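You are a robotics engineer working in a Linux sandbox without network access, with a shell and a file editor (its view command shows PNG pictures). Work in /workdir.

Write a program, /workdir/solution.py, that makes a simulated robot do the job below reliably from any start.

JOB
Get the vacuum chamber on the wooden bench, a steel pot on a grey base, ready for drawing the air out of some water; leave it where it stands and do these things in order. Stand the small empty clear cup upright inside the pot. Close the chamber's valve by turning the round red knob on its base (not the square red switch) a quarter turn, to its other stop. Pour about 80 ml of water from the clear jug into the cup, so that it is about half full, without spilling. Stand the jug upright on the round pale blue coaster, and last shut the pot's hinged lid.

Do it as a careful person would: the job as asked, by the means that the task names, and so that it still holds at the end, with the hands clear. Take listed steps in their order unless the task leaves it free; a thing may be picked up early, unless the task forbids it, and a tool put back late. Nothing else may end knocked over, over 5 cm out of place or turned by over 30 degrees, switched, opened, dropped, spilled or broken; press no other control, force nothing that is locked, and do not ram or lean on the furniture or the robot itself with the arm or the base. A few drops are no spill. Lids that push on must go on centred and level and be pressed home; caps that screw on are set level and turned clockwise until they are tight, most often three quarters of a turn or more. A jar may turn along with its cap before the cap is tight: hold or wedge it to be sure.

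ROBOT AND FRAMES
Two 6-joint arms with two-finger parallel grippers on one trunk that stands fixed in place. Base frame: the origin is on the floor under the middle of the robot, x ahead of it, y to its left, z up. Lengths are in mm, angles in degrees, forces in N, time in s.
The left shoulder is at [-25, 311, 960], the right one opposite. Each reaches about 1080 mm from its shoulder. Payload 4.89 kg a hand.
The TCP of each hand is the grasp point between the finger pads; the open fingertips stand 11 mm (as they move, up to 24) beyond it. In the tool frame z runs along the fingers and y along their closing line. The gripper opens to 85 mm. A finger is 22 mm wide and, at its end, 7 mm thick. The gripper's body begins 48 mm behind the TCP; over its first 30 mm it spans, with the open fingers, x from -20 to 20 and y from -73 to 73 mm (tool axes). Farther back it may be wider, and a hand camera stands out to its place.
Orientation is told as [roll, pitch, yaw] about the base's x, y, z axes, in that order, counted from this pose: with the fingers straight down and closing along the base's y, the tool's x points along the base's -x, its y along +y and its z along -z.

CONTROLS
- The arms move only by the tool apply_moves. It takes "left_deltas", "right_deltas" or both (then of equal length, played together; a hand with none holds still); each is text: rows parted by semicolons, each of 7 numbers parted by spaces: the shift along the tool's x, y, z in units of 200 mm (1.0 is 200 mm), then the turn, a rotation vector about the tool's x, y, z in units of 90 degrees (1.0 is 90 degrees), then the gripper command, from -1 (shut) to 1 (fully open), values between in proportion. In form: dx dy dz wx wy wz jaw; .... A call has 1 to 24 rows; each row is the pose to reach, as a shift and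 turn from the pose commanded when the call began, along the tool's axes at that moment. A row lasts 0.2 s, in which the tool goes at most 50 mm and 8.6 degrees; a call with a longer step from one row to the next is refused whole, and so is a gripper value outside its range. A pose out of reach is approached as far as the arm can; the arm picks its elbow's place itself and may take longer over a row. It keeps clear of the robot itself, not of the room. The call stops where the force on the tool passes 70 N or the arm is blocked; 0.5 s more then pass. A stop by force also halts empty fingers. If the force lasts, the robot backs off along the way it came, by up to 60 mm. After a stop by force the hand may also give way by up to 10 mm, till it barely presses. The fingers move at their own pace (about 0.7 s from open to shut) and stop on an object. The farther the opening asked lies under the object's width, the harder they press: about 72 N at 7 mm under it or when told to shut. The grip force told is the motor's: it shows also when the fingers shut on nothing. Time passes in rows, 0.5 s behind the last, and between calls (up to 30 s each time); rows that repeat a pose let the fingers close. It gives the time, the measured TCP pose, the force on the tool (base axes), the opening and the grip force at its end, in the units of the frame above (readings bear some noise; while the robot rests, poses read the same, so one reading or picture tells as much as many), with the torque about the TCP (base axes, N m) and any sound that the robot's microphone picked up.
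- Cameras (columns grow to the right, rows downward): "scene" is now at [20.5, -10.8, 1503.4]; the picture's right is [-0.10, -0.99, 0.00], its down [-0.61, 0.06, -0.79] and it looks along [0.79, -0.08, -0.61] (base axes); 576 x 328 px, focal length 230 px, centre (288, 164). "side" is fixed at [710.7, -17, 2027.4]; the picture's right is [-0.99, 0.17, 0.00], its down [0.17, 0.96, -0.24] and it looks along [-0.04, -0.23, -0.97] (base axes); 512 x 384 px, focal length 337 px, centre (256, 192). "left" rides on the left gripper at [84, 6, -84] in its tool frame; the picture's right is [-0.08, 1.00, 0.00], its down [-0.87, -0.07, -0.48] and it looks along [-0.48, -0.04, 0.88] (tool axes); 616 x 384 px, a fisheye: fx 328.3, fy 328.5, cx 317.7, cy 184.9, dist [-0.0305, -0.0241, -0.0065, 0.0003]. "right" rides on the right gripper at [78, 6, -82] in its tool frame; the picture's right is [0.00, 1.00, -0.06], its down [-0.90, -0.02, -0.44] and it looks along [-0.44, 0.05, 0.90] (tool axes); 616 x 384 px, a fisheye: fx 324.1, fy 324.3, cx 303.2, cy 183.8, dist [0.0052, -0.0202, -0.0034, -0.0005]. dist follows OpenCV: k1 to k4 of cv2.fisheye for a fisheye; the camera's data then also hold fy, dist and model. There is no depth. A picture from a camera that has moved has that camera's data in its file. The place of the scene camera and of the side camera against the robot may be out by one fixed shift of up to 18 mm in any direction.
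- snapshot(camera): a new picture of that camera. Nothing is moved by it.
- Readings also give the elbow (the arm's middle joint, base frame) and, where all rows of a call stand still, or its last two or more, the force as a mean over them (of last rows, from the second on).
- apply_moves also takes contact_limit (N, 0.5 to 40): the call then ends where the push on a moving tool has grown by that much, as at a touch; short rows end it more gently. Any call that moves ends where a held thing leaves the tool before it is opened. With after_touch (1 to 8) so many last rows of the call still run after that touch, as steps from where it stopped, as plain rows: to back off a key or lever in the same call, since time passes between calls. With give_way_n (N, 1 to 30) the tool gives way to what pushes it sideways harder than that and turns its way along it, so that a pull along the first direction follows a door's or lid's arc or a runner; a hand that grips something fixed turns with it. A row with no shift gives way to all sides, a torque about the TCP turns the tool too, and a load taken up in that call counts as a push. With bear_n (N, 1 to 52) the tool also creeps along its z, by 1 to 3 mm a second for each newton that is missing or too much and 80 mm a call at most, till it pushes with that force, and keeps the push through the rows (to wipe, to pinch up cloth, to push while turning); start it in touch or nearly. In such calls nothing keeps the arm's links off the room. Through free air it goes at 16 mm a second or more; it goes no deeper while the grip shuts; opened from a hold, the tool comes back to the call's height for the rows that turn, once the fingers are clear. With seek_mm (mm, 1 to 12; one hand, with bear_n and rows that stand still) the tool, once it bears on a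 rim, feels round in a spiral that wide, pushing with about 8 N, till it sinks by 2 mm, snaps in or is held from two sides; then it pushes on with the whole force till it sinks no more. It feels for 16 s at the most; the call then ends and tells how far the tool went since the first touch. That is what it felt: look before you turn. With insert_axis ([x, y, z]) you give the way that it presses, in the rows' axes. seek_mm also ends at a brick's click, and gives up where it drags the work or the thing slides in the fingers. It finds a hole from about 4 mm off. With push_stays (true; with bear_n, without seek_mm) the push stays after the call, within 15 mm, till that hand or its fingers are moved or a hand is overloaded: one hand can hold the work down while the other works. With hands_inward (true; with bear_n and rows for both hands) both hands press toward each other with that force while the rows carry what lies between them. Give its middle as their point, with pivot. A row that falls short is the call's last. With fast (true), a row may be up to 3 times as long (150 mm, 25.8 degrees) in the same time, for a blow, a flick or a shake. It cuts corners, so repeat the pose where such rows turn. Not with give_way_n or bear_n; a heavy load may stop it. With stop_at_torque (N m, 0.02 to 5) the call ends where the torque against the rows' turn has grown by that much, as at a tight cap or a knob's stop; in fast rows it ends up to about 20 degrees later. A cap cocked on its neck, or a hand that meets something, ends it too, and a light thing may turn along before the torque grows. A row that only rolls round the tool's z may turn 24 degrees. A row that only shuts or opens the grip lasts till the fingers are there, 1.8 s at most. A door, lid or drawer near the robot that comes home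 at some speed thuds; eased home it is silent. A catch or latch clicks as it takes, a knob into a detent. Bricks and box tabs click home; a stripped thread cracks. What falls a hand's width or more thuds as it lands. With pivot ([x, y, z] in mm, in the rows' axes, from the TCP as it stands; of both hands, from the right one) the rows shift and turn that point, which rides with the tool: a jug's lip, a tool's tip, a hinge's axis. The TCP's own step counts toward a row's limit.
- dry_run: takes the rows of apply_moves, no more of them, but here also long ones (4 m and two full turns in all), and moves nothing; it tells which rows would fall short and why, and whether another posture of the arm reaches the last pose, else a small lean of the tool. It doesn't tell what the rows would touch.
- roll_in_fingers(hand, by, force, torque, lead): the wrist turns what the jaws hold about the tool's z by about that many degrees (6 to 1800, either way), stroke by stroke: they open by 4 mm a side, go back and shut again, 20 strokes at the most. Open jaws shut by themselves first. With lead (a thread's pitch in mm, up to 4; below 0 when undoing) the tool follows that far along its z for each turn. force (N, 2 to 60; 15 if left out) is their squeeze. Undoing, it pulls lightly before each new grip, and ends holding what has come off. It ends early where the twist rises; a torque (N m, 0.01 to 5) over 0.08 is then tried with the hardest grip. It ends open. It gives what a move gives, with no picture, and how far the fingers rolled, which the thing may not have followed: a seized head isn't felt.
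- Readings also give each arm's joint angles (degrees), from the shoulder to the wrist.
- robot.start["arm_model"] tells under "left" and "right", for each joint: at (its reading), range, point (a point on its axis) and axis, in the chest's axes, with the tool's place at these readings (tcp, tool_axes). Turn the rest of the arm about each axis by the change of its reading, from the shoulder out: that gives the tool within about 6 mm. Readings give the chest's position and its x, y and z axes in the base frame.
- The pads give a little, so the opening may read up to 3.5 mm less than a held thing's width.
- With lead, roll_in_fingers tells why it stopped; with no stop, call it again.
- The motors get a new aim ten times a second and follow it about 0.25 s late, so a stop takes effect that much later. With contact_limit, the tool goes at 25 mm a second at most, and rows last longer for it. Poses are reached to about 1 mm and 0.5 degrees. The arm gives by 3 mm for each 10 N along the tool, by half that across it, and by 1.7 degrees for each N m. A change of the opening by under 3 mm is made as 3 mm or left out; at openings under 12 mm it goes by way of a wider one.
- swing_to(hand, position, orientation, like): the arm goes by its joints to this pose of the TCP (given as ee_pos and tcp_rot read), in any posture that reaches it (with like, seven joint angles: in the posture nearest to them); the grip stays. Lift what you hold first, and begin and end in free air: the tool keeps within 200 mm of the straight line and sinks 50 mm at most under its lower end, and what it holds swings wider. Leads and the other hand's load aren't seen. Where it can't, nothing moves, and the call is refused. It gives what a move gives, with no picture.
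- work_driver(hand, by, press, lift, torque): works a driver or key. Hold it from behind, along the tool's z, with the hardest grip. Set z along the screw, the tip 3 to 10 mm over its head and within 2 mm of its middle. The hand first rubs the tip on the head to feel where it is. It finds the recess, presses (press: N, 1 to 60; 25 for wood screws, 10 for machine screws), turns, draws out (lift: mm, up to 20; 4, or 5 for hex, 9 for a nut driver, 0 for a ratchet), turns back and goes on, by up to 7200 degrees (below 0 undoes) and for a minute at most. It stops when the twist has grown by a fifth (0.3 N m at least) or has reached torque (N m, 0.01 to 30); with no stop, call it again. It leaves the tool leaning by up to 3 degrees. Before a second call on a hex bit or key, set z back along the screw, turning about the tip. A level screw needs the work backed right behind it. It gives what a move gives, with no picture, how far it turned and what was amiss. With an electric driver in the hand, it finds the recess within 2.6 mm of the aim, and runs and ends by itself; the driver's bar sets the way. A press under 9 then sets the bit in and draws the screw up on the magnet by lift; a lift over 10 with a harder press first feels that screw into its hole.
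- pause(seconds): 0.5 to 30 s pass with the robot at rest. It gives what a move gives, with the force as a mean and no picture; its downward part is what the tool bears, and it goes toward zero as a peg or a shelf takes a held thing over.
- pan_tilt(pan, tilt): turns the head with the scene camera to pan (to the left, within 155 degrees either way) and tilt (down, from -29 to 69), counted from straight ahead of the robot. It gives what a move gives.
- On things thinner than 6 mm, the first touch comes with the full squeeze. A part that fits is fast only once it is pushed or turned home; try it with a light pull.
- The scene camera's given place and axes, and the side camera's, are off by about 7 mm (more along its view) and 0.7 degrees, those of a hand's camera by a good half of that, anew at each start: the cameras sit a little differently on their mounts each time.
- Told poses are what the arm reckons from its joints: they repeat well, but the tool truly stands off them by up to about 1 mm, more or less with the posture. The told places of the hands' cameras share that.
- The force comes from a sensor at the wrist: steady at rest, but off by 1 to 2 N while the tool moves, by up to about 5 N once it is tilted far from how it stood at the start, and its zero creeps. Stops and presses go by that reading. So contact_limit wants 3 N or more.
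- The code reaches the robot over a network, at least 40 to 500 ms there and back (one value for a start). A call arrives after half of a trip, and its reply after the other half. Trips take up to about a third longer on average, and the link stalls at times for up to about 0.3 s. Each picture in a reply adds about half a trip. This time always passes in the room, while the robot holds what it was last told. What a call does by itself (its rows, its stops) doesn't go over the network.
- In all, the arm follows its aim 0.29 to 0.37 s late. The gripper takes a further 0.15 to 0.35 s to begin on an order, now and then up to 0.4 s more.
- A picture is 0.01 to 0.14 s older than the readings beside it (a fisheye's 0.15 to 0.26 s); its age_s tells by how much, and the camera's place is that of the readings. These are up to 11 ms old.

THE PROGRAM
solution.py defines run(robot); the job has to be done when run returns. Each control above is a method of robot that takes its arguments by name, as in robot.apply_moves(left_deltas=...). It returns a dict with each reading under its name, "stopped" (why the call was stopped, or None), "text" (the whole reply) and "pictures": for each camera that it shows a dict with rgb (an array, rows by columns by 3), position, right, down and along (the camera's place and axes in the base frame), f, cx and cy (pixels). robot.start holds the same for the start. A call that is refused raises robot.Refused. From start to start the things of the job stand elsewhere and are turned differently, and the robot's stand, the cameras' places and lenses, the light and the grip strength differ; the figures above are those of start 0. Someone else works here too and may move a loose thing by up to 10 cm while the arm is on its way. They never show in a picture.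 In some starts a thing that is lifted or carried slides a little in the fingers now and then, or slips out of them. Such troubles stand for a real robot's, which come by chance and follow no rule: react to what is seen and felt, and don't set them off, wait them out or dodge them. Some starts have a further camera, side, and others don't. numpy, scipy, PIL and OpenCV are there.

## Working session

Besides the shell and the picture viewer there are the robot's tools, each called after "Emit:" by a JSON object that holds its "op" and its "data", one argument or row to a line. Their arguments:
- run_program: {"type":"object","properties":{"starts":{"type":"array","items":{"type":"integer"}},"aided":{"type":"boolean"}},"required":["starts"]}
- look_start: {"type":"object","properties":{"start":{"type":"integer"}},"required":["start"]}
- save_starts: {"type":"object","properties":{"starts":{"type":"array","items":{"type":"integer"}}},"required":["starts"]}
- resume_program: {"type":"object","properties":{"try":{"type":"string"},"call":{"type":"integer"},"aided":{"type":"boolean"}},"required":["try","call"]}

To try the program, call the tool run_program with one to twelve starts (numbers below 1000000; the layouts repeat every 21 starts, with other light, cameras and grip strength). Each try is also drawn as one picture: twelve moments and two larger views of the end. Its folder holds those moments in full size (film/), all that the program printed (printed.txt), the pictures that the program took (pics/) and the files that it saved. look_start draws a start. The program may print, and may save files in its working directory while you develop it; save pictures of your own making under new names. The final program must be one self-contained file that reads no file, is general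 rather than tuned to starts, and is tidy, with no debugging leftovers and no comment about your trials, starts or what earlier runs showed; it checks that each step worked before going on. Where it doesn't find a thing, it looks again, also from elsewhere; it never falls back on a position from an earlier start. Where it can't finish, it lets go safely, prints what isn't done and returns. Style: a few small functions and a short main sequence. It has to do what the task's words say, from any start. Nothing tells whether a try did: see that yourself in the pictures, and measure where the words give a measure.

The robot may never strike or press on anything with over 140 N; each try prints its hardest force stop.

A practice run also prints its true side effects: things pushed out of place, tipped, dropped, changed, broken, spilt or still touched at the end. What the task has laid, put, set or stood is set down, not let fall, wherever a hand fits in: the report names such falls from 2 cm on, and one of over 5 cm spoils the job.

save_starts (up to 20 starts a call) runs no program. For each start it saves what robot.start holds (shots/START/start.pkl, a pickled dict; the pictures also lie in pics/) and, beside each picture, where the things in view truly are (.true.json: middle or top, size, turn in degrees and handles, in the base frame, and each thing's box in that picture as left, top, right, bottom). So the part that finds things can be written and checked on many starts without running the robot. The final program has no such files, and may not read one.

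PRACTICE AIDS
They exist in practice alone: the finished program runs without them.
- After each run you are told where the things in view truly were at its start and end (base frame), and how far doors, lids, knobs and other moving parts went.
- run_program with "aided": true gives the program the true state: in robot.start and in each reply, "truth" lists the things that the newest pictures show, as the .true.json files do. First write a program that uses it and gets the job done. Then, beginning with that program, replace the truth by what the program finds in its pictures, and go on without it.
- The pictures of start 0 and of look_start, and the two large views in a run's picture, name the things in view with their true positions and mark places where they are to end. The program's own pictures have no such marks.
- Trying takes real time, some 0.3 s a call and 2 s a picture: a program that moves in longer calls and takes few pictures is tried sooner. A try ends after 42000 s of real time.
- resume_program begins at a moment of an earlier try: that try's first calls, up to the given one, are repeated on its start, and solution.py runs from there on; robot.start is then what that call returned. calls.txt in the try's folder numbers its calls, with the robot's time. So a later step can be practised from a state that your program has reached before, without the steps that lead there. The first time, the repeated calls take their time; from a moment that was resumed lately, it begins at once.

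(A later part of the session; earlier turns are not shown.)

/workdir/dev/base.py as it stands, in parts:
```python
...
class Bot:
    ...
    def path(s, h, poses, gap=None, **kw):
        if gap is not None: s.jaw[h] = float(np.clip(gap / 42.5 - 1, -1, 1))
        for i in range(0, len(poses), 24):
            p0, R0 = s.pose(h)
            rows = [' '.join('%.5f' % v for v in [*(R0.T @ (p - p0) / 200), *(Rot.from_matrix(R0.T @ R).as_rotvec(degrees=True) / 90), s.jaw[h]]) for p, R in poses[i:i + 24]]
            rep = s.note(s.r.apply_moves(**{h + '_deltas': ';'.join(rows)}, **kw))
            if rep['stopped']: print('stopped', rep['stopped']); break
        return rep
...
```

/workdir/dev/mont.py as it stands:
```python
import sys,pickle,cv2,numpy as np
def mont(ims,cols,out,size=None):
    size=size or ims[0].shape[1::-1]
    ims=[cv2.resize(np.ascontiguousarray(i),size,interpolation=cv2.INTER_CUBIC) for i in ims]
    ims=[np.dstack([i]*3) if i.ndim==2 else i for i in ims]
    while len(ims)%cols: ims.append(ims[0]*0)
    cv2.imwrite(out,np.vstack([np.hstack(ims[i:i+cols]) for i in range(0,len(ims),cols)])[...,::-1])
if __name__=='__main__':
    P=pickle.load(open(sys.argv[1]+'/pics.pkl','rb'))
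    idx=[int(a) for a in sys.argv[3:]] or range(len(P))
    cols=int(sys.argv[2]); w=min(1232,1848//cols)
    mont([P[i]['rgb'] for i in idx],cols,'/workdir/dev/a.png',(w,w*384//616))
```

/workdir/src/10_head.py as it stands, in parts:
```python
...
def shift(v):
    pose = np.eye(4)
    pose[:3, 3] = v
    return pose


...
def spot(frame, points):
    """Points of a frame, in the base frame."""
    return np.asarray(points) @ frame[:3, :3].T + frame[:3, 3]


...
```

```bash
cd /workdir; cat > dev/lg.sh <<'E'
#!/bin/bash
# lg.sh run from to
awk -v a=$2 -v b=$3 '/^[0-9]/{n=$1} n>=a && n<=b' runs/$1/log.txt | sed "s/'stopped in row \([0-9]*\) ([a-z]* hand)': /STOP\1 /; s/the force on the tool changed by as much as was asked[^}]*/touch/; s/{'camera': //; s/'contact_limit': /cl/; s/ ([0-9]*s)//; s/\.[0-9]\([],]\)/\1/g; s/, /,/g" | cut -c1-${4:-200}
E
chmod +x dev/lg.sh; dev/lg.sh 012_start22 34 42; echo; dev/lg.sh 012_start29 86 95; echo; dev/lg.sh 012_start33 76 96 | grep -v find; echo; dev/lg.sh 012_start32 86 98 260
```

```text
34 t=72.5 stand_cup>take r  [681,-344,917] [0,0,91] F[0,0,0] gap 85.2/0.1   cup=([643,-389,844],-103,0)
35 t=75.2 stand_cup>take r {cl6} [683,-343,868] [0,0,92] F[0,0,0] gap 85.2/0.1  
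36 t=76.8 stand_cup>take>set_gap r  [682,-343,868] [0,0,92] F[-0,0,0] gap 60.5/0.0  
37 t=78.6 clear_hands r  [682,-343,958] [0,0,92] F[-0,0,-0] gap 60.5/0.1  
38 t=83.1 clear_hands>travel r  [384,-517,1338] [0,0,-39] F[0,0,-0] gap 60.5/0.1  
39 t=86.7 stand_cup>locate>look>travel r  [688,-358,1126] [0,14,-44] F[-0,0,-0] gap 85.2/0.1  
40 t=86.7 stand_cup>locate>look>picture snapshot 'right'} pic14 
    find_cup [ 643. -389.  809.    2.] 0.0s
41 t=90.1 stand_cup>locate>look>travel r  [678,-434,974] [0,30,-45] F[-0,1,0] gap 85.2/0.1  
42 t=90.1 stand_cup>locate>look>picture snapshot 'right'} pic15 
    find_cup [ 643. -389.  809.    2.] 0.0s

86 t=201.1 pour_water>put_jug>set_down l {cl5} [348,257,952] [0,-15,-113] F[0,-0,-5] gap 17.2/78.5 {STOP5 'touch}  jug=([335,228,895],66,8)
87 t=202.6 pour_water>put_jug>set_down>set_gap l  [348,257,952] [0,-15,-113] F[0,-0,-0] gap 45.5/0.1   jug=([326,213,887],70,0) coaster=([324,204,799],-116,0)
88 t=204.5 pour_water>put_jug l  [356,278,1038] [0,-14,-114] F[0,-0,-1] gap 45.5/0.2  
89 t=207.3 stand_jug>locate>look>travel l  [312,196,1217] [0,15,-119] F[1,0,-0] gap 85.1/0.0  
90 t=207.3 stand_jug>locate>look>picture snapshot 'left'} pic20 
    find_jug [ 318.3  191.9  803.  -110. ] 0.0s
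91 t=210.9 stand_jug>locate>look>travel l  [304,163,1077] [0,15,-105] F[0,0,-0] gap 85.1/0.1  
92 t=210.9 stand_jug>locate>look>picture snapshot 'left'} pic21 
    find_jug [ 318.3  191.9  803.  -110. ] 0.0s
93 t=216.4 stand_jug>take>travel>travel l  [384,517,1340] [0,0,40] F[0,-0,-0] gap 85.1/0.0  
94 t=220.3 stand_jug>take>travel r  [492,-112,1241] [-0,9,30] F[0,0,0] gap 85.1/0.1  
95 t=223.2 stand_jug>take>travel r  [335,221,1057] [0,15,70] F[0,1,1] gap 85.1/0.1  

76 t=181.0 pour_water>take l {cl6} [416,473,917] [-0,60,135] F[-2,1,2] gap 45.1/0.0  
77 t=182.9 pour_water>take>set_gap l  [416,474,918] [-0,60,134] F[-3,3,2] gap 16.5/67.9   jug=([448,443,875],135,0)
78 t=187.7 pour_water>carry l  [586,343,987] [0,49,133] F[-2,0,2] gap 16.8/61.5   jug=([596,327,893],130,45)
79 t=192.4 pour_water>carry l  [741,245,1079] [-0,14,132] F[-4,3,-0] gap 16.8/69.0   jug=([735,254,981],134,57)
80 t=195.7 pour_water>travel r  [750,-305,1199] [24,8,-42] F[0,0,0] gap 85.1/0.0  
81 t=199.5 pour_water>travel r  [807,51,1009] [35,29,-35] F[-0,0,-1] gap 85.1/0.1  
82 t=199.5 pour_water>fill_cup>picture snapshot 'right'} pic19 
    water_in_cup 80.0 0.0s
83 t=200.8 pour_water l  [741,245,1079] [-0,15,133] F[-5,7,6] gap 16.8/68.7   jug=([735,255,980],135,58)
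84 t=204.2 pour_water>travel r  [729,-340,1217] [22,6,-42] F[0,0,-0] gap 85.1/0.1   jug=([735,256,980],135,59)
85 t=207.1 pour_water>travel r  [385,-517,1340] [0,0,-39] F[0,0,0] gap 85.1/0.1  
86 t=210.6 pour_water>put_jug>carry l  [609,318,1065] [0,19,133] F[-0,0,-7] gap 16.8/68.7   jug=([610,317,966],132,50)
87 t=214.1 pour_water>put_jug>carry l  [589,321,948] [-0,61,132] F[-3,4,23] gap 16.8/68.2   jug=([642,266,884],133,1) coaster=([635,272,795],-159,0)
88 t=215.4 pour_water>put_jug>set_down l {cl5} [590,321,949] [-0,60,132] F[-0,0,2] gap 16.8/68.9 {STOP3 'touch}  jug=([643,265,883],133,0)
89 t=217.3 pour_water>put_jug>set_down>set_gap l  [591,321,949] [-0,60,132] F[-1,1,1] gap 45.6/0.1  
90 t=219.4 pour_water>put_jug l  [539,374,982] [0,59,133] F[-1,1,1] gap 45.6/0.1  
91 t=222.4 stand_jug>locate>look>travel l  [584,331,1201] [0,29,135] F[-0,0,0] gap 85.1/0.1  
92 t=222.4 stand_jug>locate>look>picture snapshot 'left'} pic20 
93 t=226.1 stand_jug>locate>look>travel l  [648,278,1073] [0,14,120] F[-0,0,0] gap 85.1/0.0  
94 t=226.1 stand_jug>locate>look>picture snapshot 'left'} pic21 
95 t=230.5 stand_jug>take>travel l  [652,260,1066] [-9,0,32] F[-0,0,0] gap 85.1/0.1  
96 t=233.6 stand_jug>take>travel l  [654,242,1060] [0,-4,-46] F[0,0,-0] gap 85.1/0.0  

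86 t=203.1 pour_water>take l  [478,281,944] [-1,-75,93] F[2,0,1] gap 45.1/0.0  
87 t=206.0 pour_water>take l {cl6} [478,329,931] [0,-75,91] F[2,-0,1] gap 45.1/0.2  
88 t=208.2 pour_water>take>set_gap l  [478,329,932] [0,-75,91] F[2,-2,1] gap 16.8/81.7   jug=([477,373,889],-88,0)
89 t=211.0 pour_water>carry l  [517,293,965] [-0,-74,66] F[2,0,-6] gap 16.8/81.3 {'left hand out of reach,approached as far as the arm can': "row 9 (row 9: the arm would meet the robot's body; short by 10.0 mm and 5.0 degrees)"}  jug=([535,333,922],-114,1)
90 t=214.8 clear_hands l {cl12} [478,329,932] [-0,-75,92] F[2,0,-6] gap 16.8/81.6   jug=([477,373,889],-88,0)
91 t=216.8 clear_hands>set_gap l  [477,329,932] [-0,-75,92] F[2,0,1] gap 25.2/0.0   jug=([477,373,888],-89,0)
92 t=218.4 clear_hands l  [479,281,985] [-0,-75,92] F[2,0,1] gap 25.2/0.0  
93 t=222.6 clear_hands>travel l  [384,516,1340] [0,-0,40] F[-0,0,-0] gap 25.2/0.0  
94 t=225.3 pour_water>locate>look>travel l  [490,395,1218] [-0,15,29] F[-0,0,-0] gap 85.0/0.0  
95 t=225.3 pour_water>locate>look>picture snapshot 'left'} pic21 
    find_jug [476.6 395.5 804.   91. ] 0.0s
96 t=228.9 pour_water>locate>look>travel l  [533,404,1067] [-0,30,15] F[0,-0,-0] gap 85.0/0.0  
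97 t=228.9 pour_water>locate>look>picture snapshot 'left'} pic22 
    find_jug [476.6 395.5 804.   91. ] 0.0s
98 t=236.8 pour_water>take>travel l  [483,365,1060] [0,-25,91] F[0,0,0] gap 85.0/0.1  
```

```bash
cd /workdir; cat > dev/slip.py <<'E'
import re,sys,glob
exec(open('/workdir/src/10_head.py').read())
for d in sorted(sum([glob.glob('/workdir/runs/'+a) for a in sys.argv[1:]],[])):
    out='';ref=None;last={}
    for l in open(d+'/log.txt'):
        for n,c,y,t in re.findall(r"(jug|cup)=\((\[.*?\]), (\S+), (\S+)\)",l): last[n]=(np.array(eval(c),float),float(y),float(t))
        m=re.match(r"(\d+) t=(\S+) \S+ (\S+) ([lr]) .*?(\[.*?\]) (\[.*?\]) F(\[.*?\]) gap (\S+)/(\S+)",l)
        if not m: continue
        tag=m[3]; P=shift(eval(m[5])); P[:3,:3]=Rotation.from_euler('xyz',eval(m[6]),degrees=True).as_matrix()*[-1,1,-1]; F=eval(m[7])
        n='cup' if 'stand_cup' in tag else 'jug'
        if n not in last: continue
        loc=spot(np.linalg.inv(P),last[n][0])
        if tag.endswith('take>set_gap'): ref=loc;prev=loc;h=m[4]; out+=f"\n   {n} {h} lean {np.degrees(np.arccos(-P[2,2])):.0f} roll {180*(P[2,0]>0)} gap {m[8]}/{m[9]}:"; F0=Fprev; k=0
        elif ref is not None and m[4]==h:
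            if 'set_gap' in tag: ref=None; continue
            k+=1
            if k==1 and n=='jug': out+=f" W={F0[2]-F[2]:.1f}"
            if np.linalg.norm(loc-prev)>2.5: out+=f" #{m[1]}({k}){(loc-ref).round().astype(int).tolist()}t{last[n][2]:.0f}g{m[8]}"; prev=loc
        Fprev=F
    print(d.split('/')[-1],out.replace('\n   ',' | '))
E
python3 dev/slip.py '011*' '012*'; python3 - <<'E'
import sys,pickle; sys.path.insert(0,'/workdir/dev')
from mont import mont
ims=[]
for r in ['011_start0','011_start4','012_start22','012_start23','012_start24','012_start26','012_start28','012_start29','012_start33']:
    ims+=[p['rgb'] for p in pickle.load(open(f'/workdir/runs/{r}/pics.pkl','rb')) if 'fill_cup' in p['tag']]
mont(ims,3,'/workdir/dev/a.png')
E
```

```text
Traceback (most recent call last):
  File "/workdir/dev/slip.py", line 13, in <module>
    if tag.endswith('take>set_gap'): ref=loc;prev=loc;h=m[4]; out+=f"\n   {n} {h} lean {np.degrees(np.arccos(-P[2,2])):.0f} roll {180*(P[2,0]>0)} gap {m[8]}/{m[9]}:"; F0=Fprev; k=0
                                                                                                                                                                          ^^^^^
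NameError: name 'Fprev' is not defined. Did you mean: 'prev'?
```

View /workdir/dev/a.png

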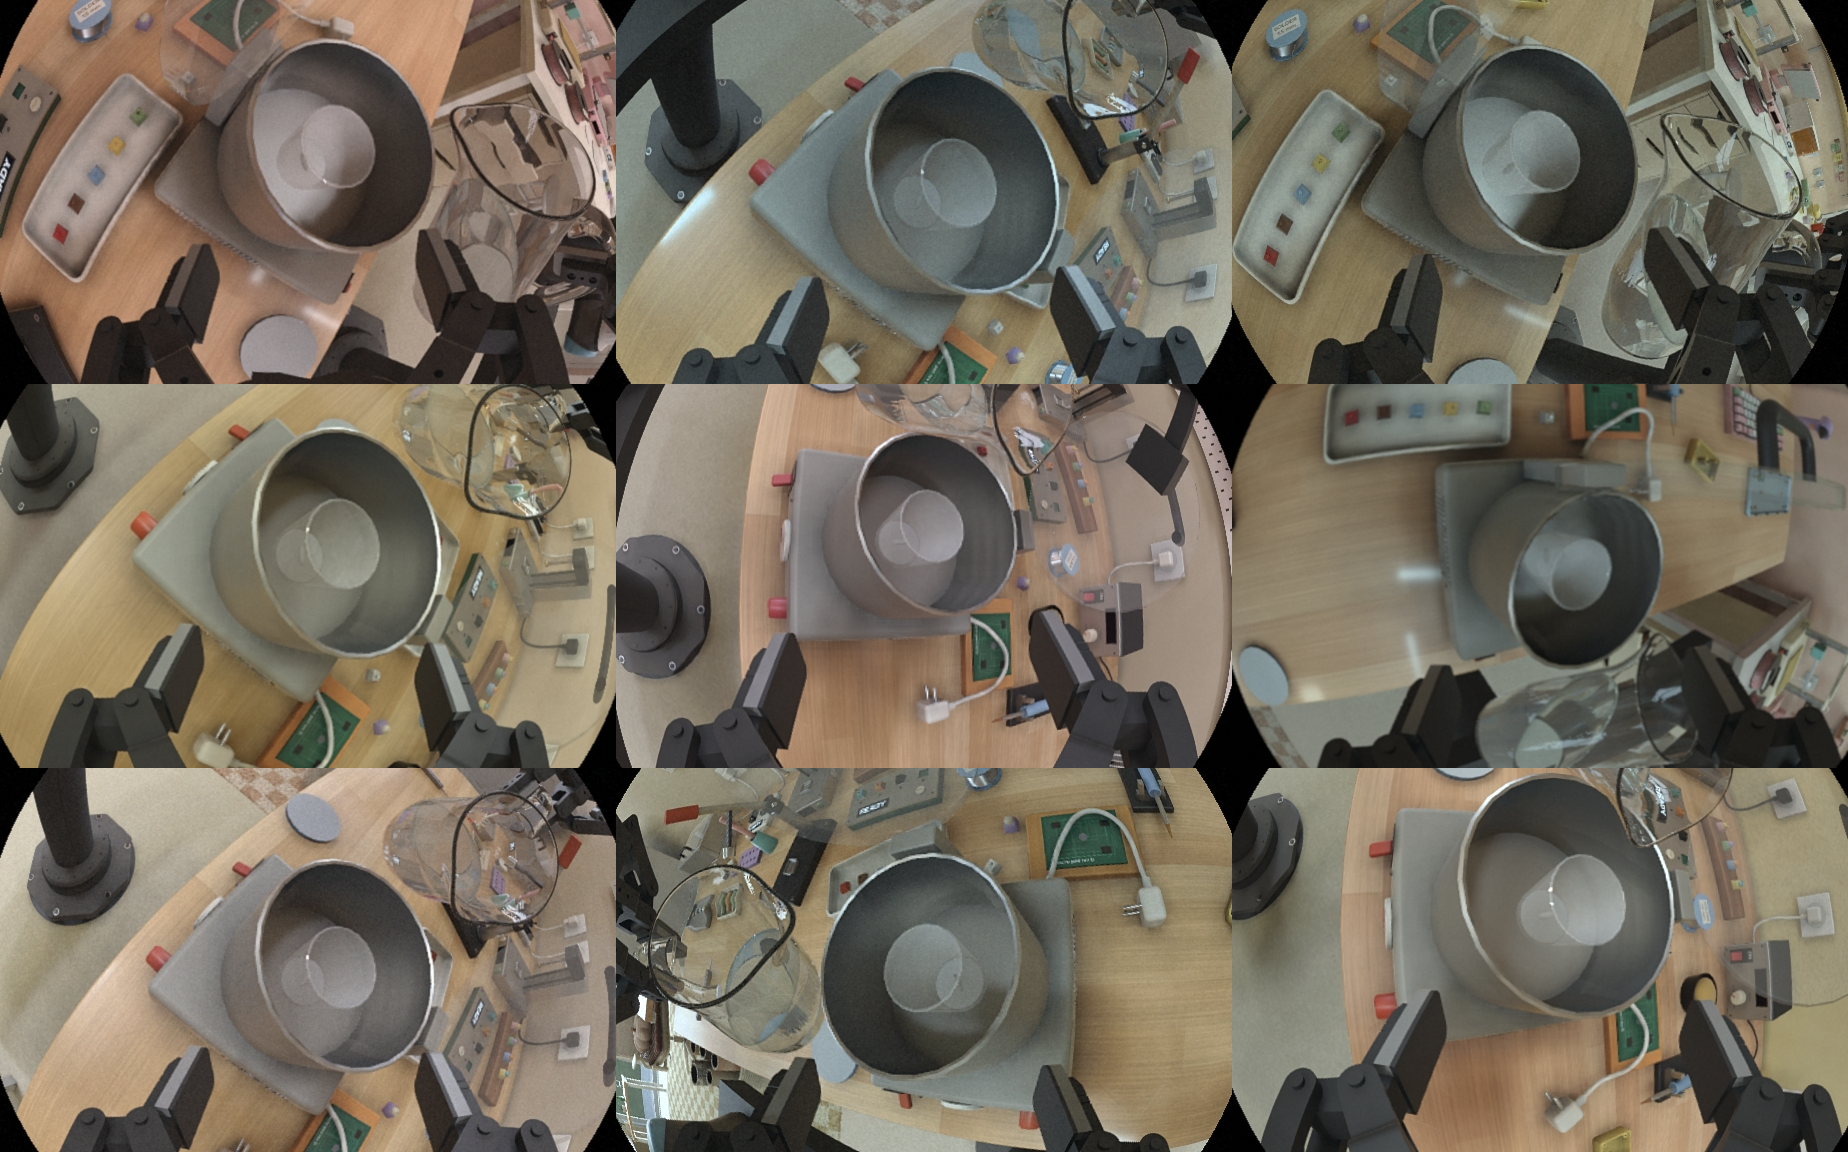

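```bash
cd /workdir && ls -la . src dev runs && cat src/10_head.py src/20_arm.py
```

```text
.:
total 72
drwxr-xr-x  8 agent agent  4096 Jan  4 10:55 .
drwxr-xr-x 22 root  root   4096 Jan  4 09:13 ..
drwxr-xr-x  2 agent agent  4096 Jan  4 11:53 dev
drwxr-xr-x  2 agent agent  4096 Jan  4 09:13 pics
drwxr-xr-x 25 agent agent  4096 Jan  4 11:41 runs
drwxr-xr-x 42 agent agent  4096 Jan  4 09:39 shots
-rw-r--r--  1 agent agent 39061 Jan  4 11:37 solution.py
drwxr-xr-x  2 agent agent  4096 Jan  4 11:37 src
drwxr-xr-x  3 agent agent  4096 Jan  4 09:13 start0

dev:
total 10448
drwxr-xr-x 2 agent agent    4096 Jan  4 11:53 .
drwxr-xr-x 8 agent agent    4096 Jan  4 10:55 ..
-rw-r--r-- 1 agent agent 3359431 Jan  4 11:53 a.png
-rw-r--r-- 1 agent agent    4077 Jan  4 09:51 base.py
-rw-r--r-- 1 agent agent    1277 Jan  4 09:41 e1.py
-rw-r--r-- 1 agent agent    2252 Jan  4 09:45 e2.py
-rw-r--r-- 1 agent agent     981 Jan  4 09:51 e3.py
-rw-r--r-- 1 agent agent    2609 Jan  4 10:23 e4.py
-rw-r--r-- 1 agent agent    1204 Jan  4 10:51 e5.py
-rw-r--r-- 1 agent agent    1043 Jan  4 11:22 e6.py
-rw-r--r-- 1 agent agent    3474 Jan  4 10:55 feas.py
-rw-r--r-- 1 agent agent     940 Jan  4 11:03 feas2.py
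-rwxr-xr-x 1 agent agent     342 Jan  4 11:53 lg.sh
-rw-r--r-- 1 agent agent    3974 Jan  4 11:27 log.py
-rw-r--r-- 1 agent agent 3480333 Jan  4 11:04 m0.png
-rw-r--r-- 1 agent agent 3762389 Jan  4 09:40 m1.png
-rw-r--r-- 1 agent agent    4051 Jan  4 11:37 mock.py
-rw-r--r-- 1 agent agent     669 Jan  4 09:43 mont.py
-rw-r--r-- 1 agent agent    2188 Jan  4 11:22 o1.txt
-rw-r--r-- 1 agent agent    2537 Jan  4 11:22 o2.txt
-rw-r--r-- 1 agent agent     666 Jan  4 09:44 rect.py
-rw-r--r-- 1 agent agent    1304 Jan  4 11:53 slip.py
-rw-r--r-- 1 agent agent     387 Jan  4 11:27 stubs.py
-rw-r--r-- 1 agent agent     574 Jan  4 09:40 truth.py
-rw-r--r-- 1 agent agent     727 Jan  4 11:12 why.py

runs:
total 100
drwxr-xr-x 25 agent agent 4096 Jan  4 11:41 .
drwxr-xr-x  8 agent agent 4096 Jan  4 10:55 ..
drwxr-xr-x  4 agent agent 4096 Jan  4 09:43 003_start9
drwxr-xr-x  4 agent agent 4096 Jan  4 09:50 004_start9
drwxr-xr-x  4 agent agent 4096 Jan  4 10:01 005_start9
drwxr-xr-x  4 agent agent 4096 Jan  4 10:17 006_start9
drwxr-xr-x  4 agent agent 4096 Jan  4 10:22 007_start13
drwxr-xr-x  4 agent agent 4096 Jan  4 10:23 007_start9
drwxr-xr-x  4 agent agent 4096 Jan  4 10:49 008_start13
drwxr-xr-x  4 agent agent 4096 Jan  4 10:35 008_start9
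drwxr-xr-x  4 agent agent 4096 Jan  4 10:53 009_start13
drwxr-xr-x  4 agent agent 4096 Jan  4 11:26 010_start9
drwxr-xr-x  4 agent agent 4096 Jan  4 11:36 011_start0
drwxr-xr-x  4 agent agent 4096 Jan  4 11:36 011_start14
drwxr-xr-x  4 agent agent 4096 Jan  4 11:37 011_start4
drwxr-xr-x  4 agent agent 4096 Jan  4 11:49 012_start22
drwxr-xr-x  4 agent agent 4096 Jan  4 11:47 012_start23
drwxr-xr-x  4 agent agent 4096 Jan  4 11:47 012_start24
drwxr-xr-x  4 agent agent 4096 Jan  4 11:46 012_start26
drwxr-xr-x  4 agent agent 4096 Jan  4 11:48 012_start27
drwxr-xr-x  4 agent agent 4096 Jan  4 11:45 012_start28
drwxr-xr-x  4 agent agent 4096 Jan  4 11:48 012_start29
drwxr-xr-x  4 agent agent 4096 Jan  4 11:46 012_start31
drwxr-xr-x  4 agent agent 4096 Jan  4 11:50 012_start32
drwxr-xr-x  4 agent agent 4096 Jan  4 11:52 012_start33

src:
total 52
drwxr-xr-x 2 agent agent  4096 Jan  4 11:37 .
drwxr-xr-x 8 agent agent  4096 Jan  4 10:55 ..
-rw-r--r-- 1 agent agent  4108 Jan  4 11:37 10_head.py
-rw-r--r-- 1 agent agent  6181 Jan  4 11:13 20_arm.py
-rw-r--r-- 1 agent agent  9404 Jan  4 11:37 40_hand.py
-rw-r--r-- 1 agent agent 15007 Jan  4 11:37 50_steps.py
"""Gets the vacuum chamber ready: cup into the pot, valve shut, water poured, jug on its coaster, lid shut.

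Lengths are in mm and angles in degrees. A pose is a 4 x 4 matrix in the base frame. The frame of a thing
lies on the bench under its axis; its x points to the hinge (chamber) or to the spout (jug).
"""
from dataclasses import dataclass
from itertools import product
from typing import Callable

import cv2
import numpy as np
from scipy.ndimage import gaussian_filter1d, maximum_filter
from scipy.optimize import least_squares
from scipy.spatial.distance import cdist
from scipy.spatial.transform import Rotation

# The things' shapes, each in its own frame.
POT_RADIUS, POT_TOP, POT_FLOOR = 76.0, 155.0, 56.0
KNOB, SWITCH = np.array([-120.0, -68.0, 25.0]), np.array([-122.0, 69.0, 21.0])
HINGE = np.array([90.0, 0.0, 157.0])
LID_EDGE, LID_HANDLE = np.array([-166.0, 0.0, 7.0]), np.array([-145.0, 0.0, 34.0])  # from the hinge, when shut
CUP_RADIUS, CUP_TOP = 32.0, 70.0
JUG_TOP, HANDLE_WIDTH = 168.0, 17.0
LIP = np.array([48.0, 0.0, JUG_TOP])
JUG_BALLS = [(0, 0, 56, 49), (0, 0, 92, 44), (4, 0, 136, 40), (-62, 0, 118, 30)]
COASTER_RADIUS, COASTER_TOP = 45.0, 8.0

# How they are handled. A grip on the jug's handle is told by the fingers' lean: (distance from the axis, height).
CUP_GRIP, CUP_RELEASE = 59.0, 71.0
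JUG_GRIPS = {15: (56.5, 138), 30: (61, 135), 45: (64, 130), 60: (66, 127), 75: (65, 128)}
LIP_SHORT = 8.0
SEARCH_PLACES = [(-30, 320), (-30, 200), (-30, 520), (120, 320), (-30, -320), (-30, 720), (-30, -560)]

# The right arm; the left one is its mirror image.
SHOULDER = np.array([60.0, -420.0, 960.0])
UPPER_ARM, FOREARM, WRIST_ASIDE, WRIST_LINK, TOOL_LENGTH = 425.0, 392.0, 134.0, 100.0, 242.0
JOINT_MIN, JOINT_MAX = np.array([-165, -80, 8, -60, 15, -172]), np.array([165, 105, 155, 268, 165, 172])

REST_JOINTS = np.array([-40.0, -16.0, 73.0, 57.0, 90.0, 0.0])
CAMERA, SIGHT = np.array([81.0, 6.0, -83.0]), np.array([-0.375, 0.0, 0.927])  # in the tool frame
HEAD_BALL = np.array([-10.0, 0.0, 1500.0, 110.0])

WANTED_ML, ML_PER_DEGREE, CARRY_TILT, LAST_TILT = 80.0, 17.0, 45.0, 78.0

X, Y, Z = np.eye(3)
COMPASS = range(-180, 180, 15)
NO_BALLS = np.zeros((0, 4))


class Failed(Exception):
    """A step can't be finished."""


# ---------------------------------------------------------------- geometry

def unit(v):
    return v / np.linalg.norm(v, axis=-1, keepdims=True)


def shift(v):
    pose = np.eye(4)
    pose[:3, 3] = v
    return pose


def turn(axis, angle):
    pose = np.eye(4)
    pose[:3, :3] = cv2.Rodrigues(axis * np.radians(angle))[0]
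    return pose


def spot(frame, points):
    """Points of a frame, in the base frame."""
    return np.asarray(points) @ frame[:3, :3].T + frame[:3, 3]


def bearing(v):
    return np.degrees(np.arctan2(v[1], v[0]))


def pointing(heading, lean):
    """The tool with its fingers leaning from straight down toward the heading, its camera behind them."""
    return turn(Z, heading) @ turn(Y, 180 - lean)


def between(a, b):
    return np.linalg.norm(a[..., :3, 3] - b[..., :3, 3], axis=-1)


def circle(radius, height, count=72):
    angle = np.linspace(0, 2 * np.pi, count, endpoint=False)
    return np.c_[radius * np.cos(angle), radius * np.sin(angle), np.full(count, height)]


def stepped(poses, stride, swivel):
    """The way through the poses, in even steps of at most stride (mm) and swivel (degrees)."""
    poses = np.array(poses)
    shifts = np.diff(poses[:, :3, 3], axis=0)
    turns = Rotation.from_matrix(poses[1:, :3, :3] @ poses[:-1, :3, :3].transpose(0, 2, 1)).as_rotvec()
    cost = np.maximum(np.linalg.norm(shifts, axis=1) / stride, np.linalg.norm(turns, axis=1) / np.radians(swivel))
    total = np.r_[0, np.cumsum(cost + 1e-6)]
    at = np.interp(np.linspace(0, total[-1], int(np.ceil(total[-1])) + 1)[1:], total, np.arange(len(poses)))
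    leg = np.minimum(at.astype(int), len(shifts) - 1)
    part, steps = (at - leg)[:, None], poses[leg]
    steps[:, :3, 3] += shifts[leg] * part
    steps[:, :3, :3] = Rotation.from_rotvec(turns[leg] * part).as_matrix() @ steps[:, :3, :3]
    return steps


# ---------------------------------------------------------------- reach and clearance

def joints_for(side, poses):
    """The joint angles that reach the poses with the elbow up. Out of reach, the elbow comes out straight."""
    tool_x, tool_z, tcp = (poses[:, :3, k] * [1, side, 1] for k in (0, 2, 3))
    wrist = tcp - TOOL_LENGTH * tool_z - SHOULDER
    far = np.maximum(np.hypot(wrist[:, 0], wrist[:, 1]), WRIST_ASIDE)
    pan = np.arctan2(wrist[:, 1], wrist[:, 0]) - np.arcsin(WRIST_ASIDE / far)
    ahead = np.c_[np.cos(pan), np.sin(pan), 0 * pan]
    aside = np.cross(Z, ahead)
    link = unit(np.cross(tool_z, aside))
    out, up = ((wrist - WRIST_LINK * link) * ahead).sum(1), (wrist - WRIST_LINK * link)[:, 2]
    elbow = np.arccos(np.clip((out ** 2 + up ** 2 - UPPER_ARM ** 2 - FOREARM ** 2) / (2 * UPPER_ARM * FOREARM), -1, 1))
    lift = np.arctan2(out, up) - np.arctan2(FOREARM * np.sin(elbow), UPPER_ARM + FOREARM * np.cos(elbow))
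    pitch = np.arctan2(link[:, 2], (link * ahead).sum(1))
    bend = np.arccos((tool_z * aside).sum(1))
    roll = np.arctan2((np.cross(tool_x, link) * tool_z).sum(1), -(tool_x * link).sum(1))
    return np.degrees(np.c_[pan, lift, elbow, lift + elbow + pitch, bend, roll])


def arm_at(side, joints):
    """The tool's poses at these joint angles, and the middles of balls that cover the arm up to the wrist."""
    pan, lift, elbow, nod, bend, roll = np.radians(joints).T
    ahead = np.c_[np.cos(pan), np.sin(pan), 0 * pan]
    aside = np.cross(Z, ahead)
    upper, fore = (np.sin(a)[:, None] * ahead + np.cos(a)[:, None] * Z for a in (lift, lift + elbow))
    wrist = Rotation.from_euler('ZYX', np.c_[pan, lift + elbow - nod, np.pi / 2 - bend])
    axes = (wrist * Rotation.from_rotvec(-roll[:, None] * Z)).as_matrix() * [-1, 1, -1]
    knee = SHOULDER + UPPER_ARM * upper
    corner = knee + FOREARM * fore + WRIST_ASIDE * aside
    middle = corner + WRIST_LINK * wrist.apply(X)
    balls = [SHOULDER + WRIST_ASIDE * aside + k * upper for k in np.linspace(0, UPPER_ARM, 7)]
    balls += [knee + k * fore for k in np.linspace(0, FOREARM, 7)]
    balls += [corner - 65 * aside, corner - 15 * wrist.apply(X), (corner + middle) / 2, middle - 15 * axes[:, :, 2]]
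    poses = np.tile(np.eye(4), (len(pan), 1, 1))
    poses[:, :3, :3], poses[:, :3, 3] = axes, middle + TOOL_LENGTH * axes[:, :, 2]
    mirror = np.diag([1, side, 1, 1])
    return mirror @ poses @ mirror, np.stack(balls, 1) * [1, side, 1]


def hand_balls(gap):
    """Balls (x, y, z, radius) in the tool frame that cover the gripper and its camera."""
    links = [(gap / 2 + 4, 6, 8), (gap / 2 + 4, -12, 11), (gap / 2 + 18, -36, 15), (gap / 4 + 32, -66, 21)]
    fingers = [(0, way * y, z, radius) for way in (-1, 1) for y, z, radius in links]
    body = [(0, 0, -64, 22)] + [(0, 0, z, 40) for z in (-110, -145, -180, -215)]
    return np.array(fingers + body + [(90, 6, -97, 24), (60, 3, -112, 12), (-48, 0, -120, 28)], float)


def moved_balls(frame, balls):
    return np.c_[spot(frame, balls[:, :3]), balls[:, 3]]


def robot_balls(side, joints, gap, load=NO_BALLS):
    """For each set of joint angles, balls that cover the arm, the hand and its load."""
    poses, arm = arm_at(side, joints)
    riding = np.r_[hand_balls(gap), load]
    return np.concatenate([np.insert(arm, 3, 55, axis=2), [moved_balls(pose, riding) for pose in poses]], axis=1)


def block(frame, top, length=0.0, width=0.0, radius=0.0, hollow=False):
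    """An upright block with rounded corners, as a function that gives points' distances from it."""
    def distance(points):
        local = (points - frame[:3, 3]) @ frame[:3, :3]
        over = np.abs(local[..., :2]) - [length / 2, width / 2]
        flat = np.linalg.norm(np.maximum(over, 0), axis=-1) + np.minimum(over.max(-1), 0) - radius
        flat, high = np.abs(flat) - 2 if hollow else flat, local[..., 2] - top
        return np.hypot(np.maximum(flat, 0), np.maximum(high, 0)) + np.minimum(np.maximum(flat, high), 0)
    return distance


def cluster(balls):
    """A set of balls, as a function that gives points' distances from it."""
    balls = balls.reshape(-1, 4)
    return lambda points: (cdist(points.reshape(-1, 3), balls[:, :3]) - balls[:, 3]).min(1).reshape(points.shape[:-1])


def strain(side, way, obstacles, gap, load=NO_BALLS, slack=0):
    """Grows as the way nears the joints' limits and the obstacles; infinite where it passes them."""
    joints = joints_for(side, np.r_[way[:1], stepped([way[0], *way], 30, 15)])
    margins = np.minimum(joints - JOINT_MIN, JOINT_MAX - joints).min(0)
    if margins.min() < -slack or np.abs(np.diff(joints, axis=0)).max() > 90:
        return np.inf
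    balls = robot_balls(side, joints, gap, load)
    margins = np.r_[margins, [(distance(balls[..., :3]) - balls[..., 3]).min() for distance in obstacles]]
    return np.exp(-margins / 10).sum() if margins.min() > -slack else np.inf


def ranked(cost, *choices):
    """The combinations of the choices that can be done, the cheapest first."""
    costs = {option: cost(*option) for option in product(*choices)}
    return sorted((option for option in costs if costs[option] < np.inf), key=costs.get)


def first(options, what):
    for option in options:
        return option
    raise Failed(f'no way to {what}')


def routes(side, start, goal, obstacles, gap, slack=0):
    """Ways from pose to pose by the joints, with the arm drawn up or aside at either end. The easiest come first."""
    ends = joints_for(side, np.array([start, goal]))
    drawn_up = (REST_JOINTS - ends)[:, 1:3] @ [[0, 1, 0, 1, 0, 0], [0, 0, 1, 1, 0, 0]]

    def way(*detours):
        stops = [end + share * up - [aside, 0, 0, 0, 0, 0] for end, up, (share, aside) in zip(ends, drawn_up, detours)]
        stops = [ends[0], *stops, ends[1]]
        return arm_at(side, np.concatenate([np.linspace(a, b, 12) for a, b in zip(stops, stops[1:])]))[0]

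    def cost(*detours):
        return strain(side, way(*detours), obstacles, gap, slack=slack) + np.sum(detours, axis=0) @ [0.01, 0.0005]

    detours = [(0, 0), (0.2, 0), (0.45, 0), (0.7, 0), (1, 0), (0, 20), (0.3, 20)]
    return (way(*option) for option in ranked(cost, detours, detours))
```

```bash
cd /workdir && cat src/40_hand.py
```

```text
# ---------------------------------------------------------------- the robot at the bench

class Hand:
    """One arm, with its gripper and its camera."""

    def __init__(self, robot, name, side):
        self.robot, self.name, self.side, self.reply = robot, name, side, robot.start
        self.gap, self.camera_error = 85.0, np.zeros(3)
        self.rest = arm_at(side, [REST_JOINTS])[0][0]
        self.at_rest = cluster(robot_balls(side, [REST_JOINTS], self.gap))

    def reading(self, key):
        return np.array(self.reply[f'{self.name}_{key}'])

    @property
    def pose(self):
        pose = shift(self.reading('ee_pos'))
        pose[:3, :3] = Rotation.from_euler('xyz', self.reading('tcp_rot'), degrees=True).as_matrix() * [-1, 1, -1]
        return pose

    def joints(self, *poses):
        return joints_for(self.side, np.array(poses))

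    def effort(self, goal):
        """The largest turn that a joint has to make to reach the goal."""
        return np.abs(np.diff(self.joints(self.pose, goal), axis=0)).max()

    def move(self, *way, stride=44, swivel=7.5, **limits):
        """Goes through the poses. Tells whether one of the limits ended the move; any other stop is a failure."""
        steps = stepped([self.pose, *way], stride, swivel)
        for part in np.array_split(steps, -(-len(steps) // 20)):
            rows = np.linalg.inv(self.pose) @ part
            rows = np.c_[rows[:, :3, 3] / 200, Rotation.from_matrix(rows[:, :3, :3]).as_rotvec(degrees=True) / 90]
            text = ';'.join(' '.join(f'{value:.5f}' for value in [*row, self.gap / 42.5 - 1]) for row in rows)
            self.reply = self.robot.apply_moves(**{f'{self.name}_deltas': text}, **limits)
            stopped = self.reply['stopped']
            if stopped and limits and 'left the tool' not in stopped:
                return True
            if stopped or between(self.pose, part[-1]) > 25:
                raise Failed(stopped or f'the {self.name} hand fell short of its aim')
        return False

    def set_gap(self, gap):
        self.gap = gap
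        self.move(self.pose)

    def holds(self):
        return self.reading('grasp_force') > 8 and self.reading('finger_gap') > max(self.gap + 1, 8)

    def picture(self):
        picture = self.robot.snapshot(camera=self.name)['pictures'][self.name]
        return {**picture, 'position': picture['position'] - self.pose[:3, :3] @ self.camera_error}


@dataclass(eq=False)
class Thing:
    """A loose thing: how to see it, on which side of the chamber to look first, and its shape."""
    name: str
    find: Callable
    side: int
    top: float
    balls: np.ndarray
    open_gap: float = 0.0
    grip_gap: float = 0.0
    frame: np.ndarray = None


class Bench:
    """The robot and what it knows of the things in front of it."""

    def __init__(self, robot):
        self.robot, self.hands = robot, [Hand(robot, 'left', -1), Hand(robot, 'right', 1)]
        self.chamber = None
        self.cup = Thing('cup', find_cup, -1, CUP_TOP, np.array([[0, 0, 42, 34.0]]), 85, 60)
        jug_balls = np.r_[np.c_[circle(33, 21, 8), [15] * 8], JUG_BALLS]
        self.jug = Thing('jug', find_jug, 1, JUG_TOP, jug_balls, 45, 0)
        self.coaster = Thing('coaster', find_coaster, 1, COASTER_TOP, np.array([[0, 0, 0, COASTER_TOP]]))
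        self.way_back, self.filled = None, False

    def other(self, hand):
        return self.hands[hand is self.hands[0]]

    def obstacles(self, hand, but=None):
        """What the hand has to keep clear of while the other one rests. It stays high over the bench's back part."""
        chamber = self.chamber
        things = [thing for thing in (self.cup, self.jug, self.coaster) if thing.frame is not None]
        back = max([110] + [(np.linalg.inv(chamber) @ thing.frame)[0, 3] + 85 for thing in things if thing.side > 0])
        blocks = [block(shift(-40 * X), 1600, radius=35), cluster(HEAD_BALL), self.other(hand).at_rest, block(chamber, 0, 9000, 9000),
                  block(chamber @ shift(960 * X), 2000, 1000, 9000), block(chamber @ shift(800 * X), 250, 1000, 9000),
                  block(chamber @ shift([back + 500, 700, 0]), 280, 1000, 1000),
                  block(chamber @ shift(-5 * X), 50, 210, 200), block(chamber, POT_TOP, radius=POT_RADIUS - 1, hollow=True)]
        if but != 'lid':
            blocks += [block(chamber @ shift(102 * X), 305, 26, 176), block(chamber @ shift(102 * X), 335, 26, 110)]
        return blocks + [cluster(moved_balls(thing.frame, thing.balls)) for thing in things if thing is not but]

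    def travel(self, hand, goal, alone=True):
        """Brings an empty hand to the goal by its joints, drawing the arm in and up as far as is needed."""
        other = self.other(hand)
        if alone and between(other.pose, other.rest) > 10:
            self.travel(other, other.rest, alone=False)
        obstacles = self.obstacles(hand) + [cluster(robot_balls(other.side, other.joints(other.pose), other.gap))]
        hand.move(*first(routes(hand.side, hand.pose, goal, obstacles, hand.gap, slack=20), 'get there'))

    def views(self, hands, point, distances, slants, headings=COMPASS, rolls=range(-180, 180, 45), busy=()):
        """Hands and poses that see the point freely, from a direction within the slants. The easiest come first."""
        def pose(distance, heading, lean, roll):
            return shift(point) @ pointing(heading, lean) @ turn(Z, roll) @ shift(-CAMERA - distance * SIGHT)

        def cost(hand, distance, *angles):
            goal = pose(distance, *angles)
            slant = np.degrees(np.arccos(-goal[2, :3] @ SIGHT))
            if not slants[0] <= slant <= slants[1]:
                return np.inf
            line_of_sight = np.array([[*CAMERA + far * SIGHT, far / 7] for far in range(40, distance - 85, 25)])
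            return (strain(hand.side, [goal], [*self.obstacles(hand), *busy], 85, line_of_sight)
                    + hand.effort(goal) / 500 + distance / 300 + slant / 100)

        return [(hand, pose(*rest)) for hand, *rest in ranked(cost, hands, distances, headings, (0, 15, 30, 45), rolls)]

    def look(self, views):
        hand, pose = first(views, 'look there')
        hand.gap = 85.0
        self.travel(hand, pose)
        return hand.picture()

    def locate(self, thing):
        """Finds a loose thing from above: where it was last seen, else anywhere along the bench."""
        places = [self.chamber @ shift([x, thing.side * y, 0]) for x, y in SEARCH_PLACES]
        places, thing.frame = ([] if thing.frame is None else [thing.frame]) + places, None
        for frame in places:
            for distances, reach in [([350], 250), ([210, 290], 130)]:
                views = self.views(self.hands, spot(frame, thing.top * Z), distances, (0, 42))
                frame = thing.find(self.look(views), frame, reach) if views else None
                if frame is None:
                    break
            else:
                thing.frame = frame
                return
        raise Failed(f'the {thing.name} is nowhere to be seen standing upright')

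    def take(self, thing, plan):
        """Grips the thing after a last close look at it. plan gives the hand and a function for the way in."""
        for _ in range(4):
            hand, way_in, *rest = plan()
            self.travel(hand, thing.frame @ way_in[0])
            expected, seen = thing.frame, thing.find(hand.picture(), thing.frame, 130)
            if seen is None:
                self.locate(thing)
                continue
            thing.frame = seen
            if between(seen @ way_in[0], expected @ way_in[0]) < 20:
                hand.gap = thing.open_gap
                hand.move(*seen @ way_in[:-1], stride=25)
                if hand.move(seen @ way_in[-1], stride=5, contact_limit=6) and between(hand.pose, seen @ way_in[-1]) > 5:
                    raise Failed(f'the fingers met something on their way to the {thing.name}')
                hand.set_gap(thing.grip_gap)
                if not hand.holds():
                    raise Failed(f'the fingers missed the {thing.name}')
                return hand, way_in, *rest
        raise Failed(f'the {thing.name} does not stay where it is seen')

    def carry(self, hand, way):
        self.way_back = stepped(way[::-1], 20, 7)
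        hand.move(*way, stride=14, swivel=4.5)
        if not hand.holds():
            raise Failed('the load has left the fingers')

    def set_down(self, hand, depth, gap):
        """Lowers the load until it is borne, and lets go of it."""
        if not hand.move(shift(-depth * Z) @ hand.pose, stride=1.6, contact_limit=5):
            raise Failed('nothing bears the load where it should stand')
        hand.set_gap(gap)
        self.way_back = None

    def clear_hands(self):
        """Puts back whatever is held, backs off and brings both arms to rest."""
        for hand in sorted(self.hands, key=Hand.holds):
            if hand.holds():
                if self.way_back is not None:
                    hand.move(*self.way_back[between(self.way_back, hand.pose).argmin():], swivel=4, contact_limit=12)
                hand.set_gap(min(85, hand.reading('finger_gap') + 8))
            if between(hand.pose, hand.rest) > 10:
                hand.move(shift(40 * Z) @ hand.pose @ shift(-50 * Z), stride=20)
                self.travel(hand, hand.rest, alone=False)
        self.way_back = None
```

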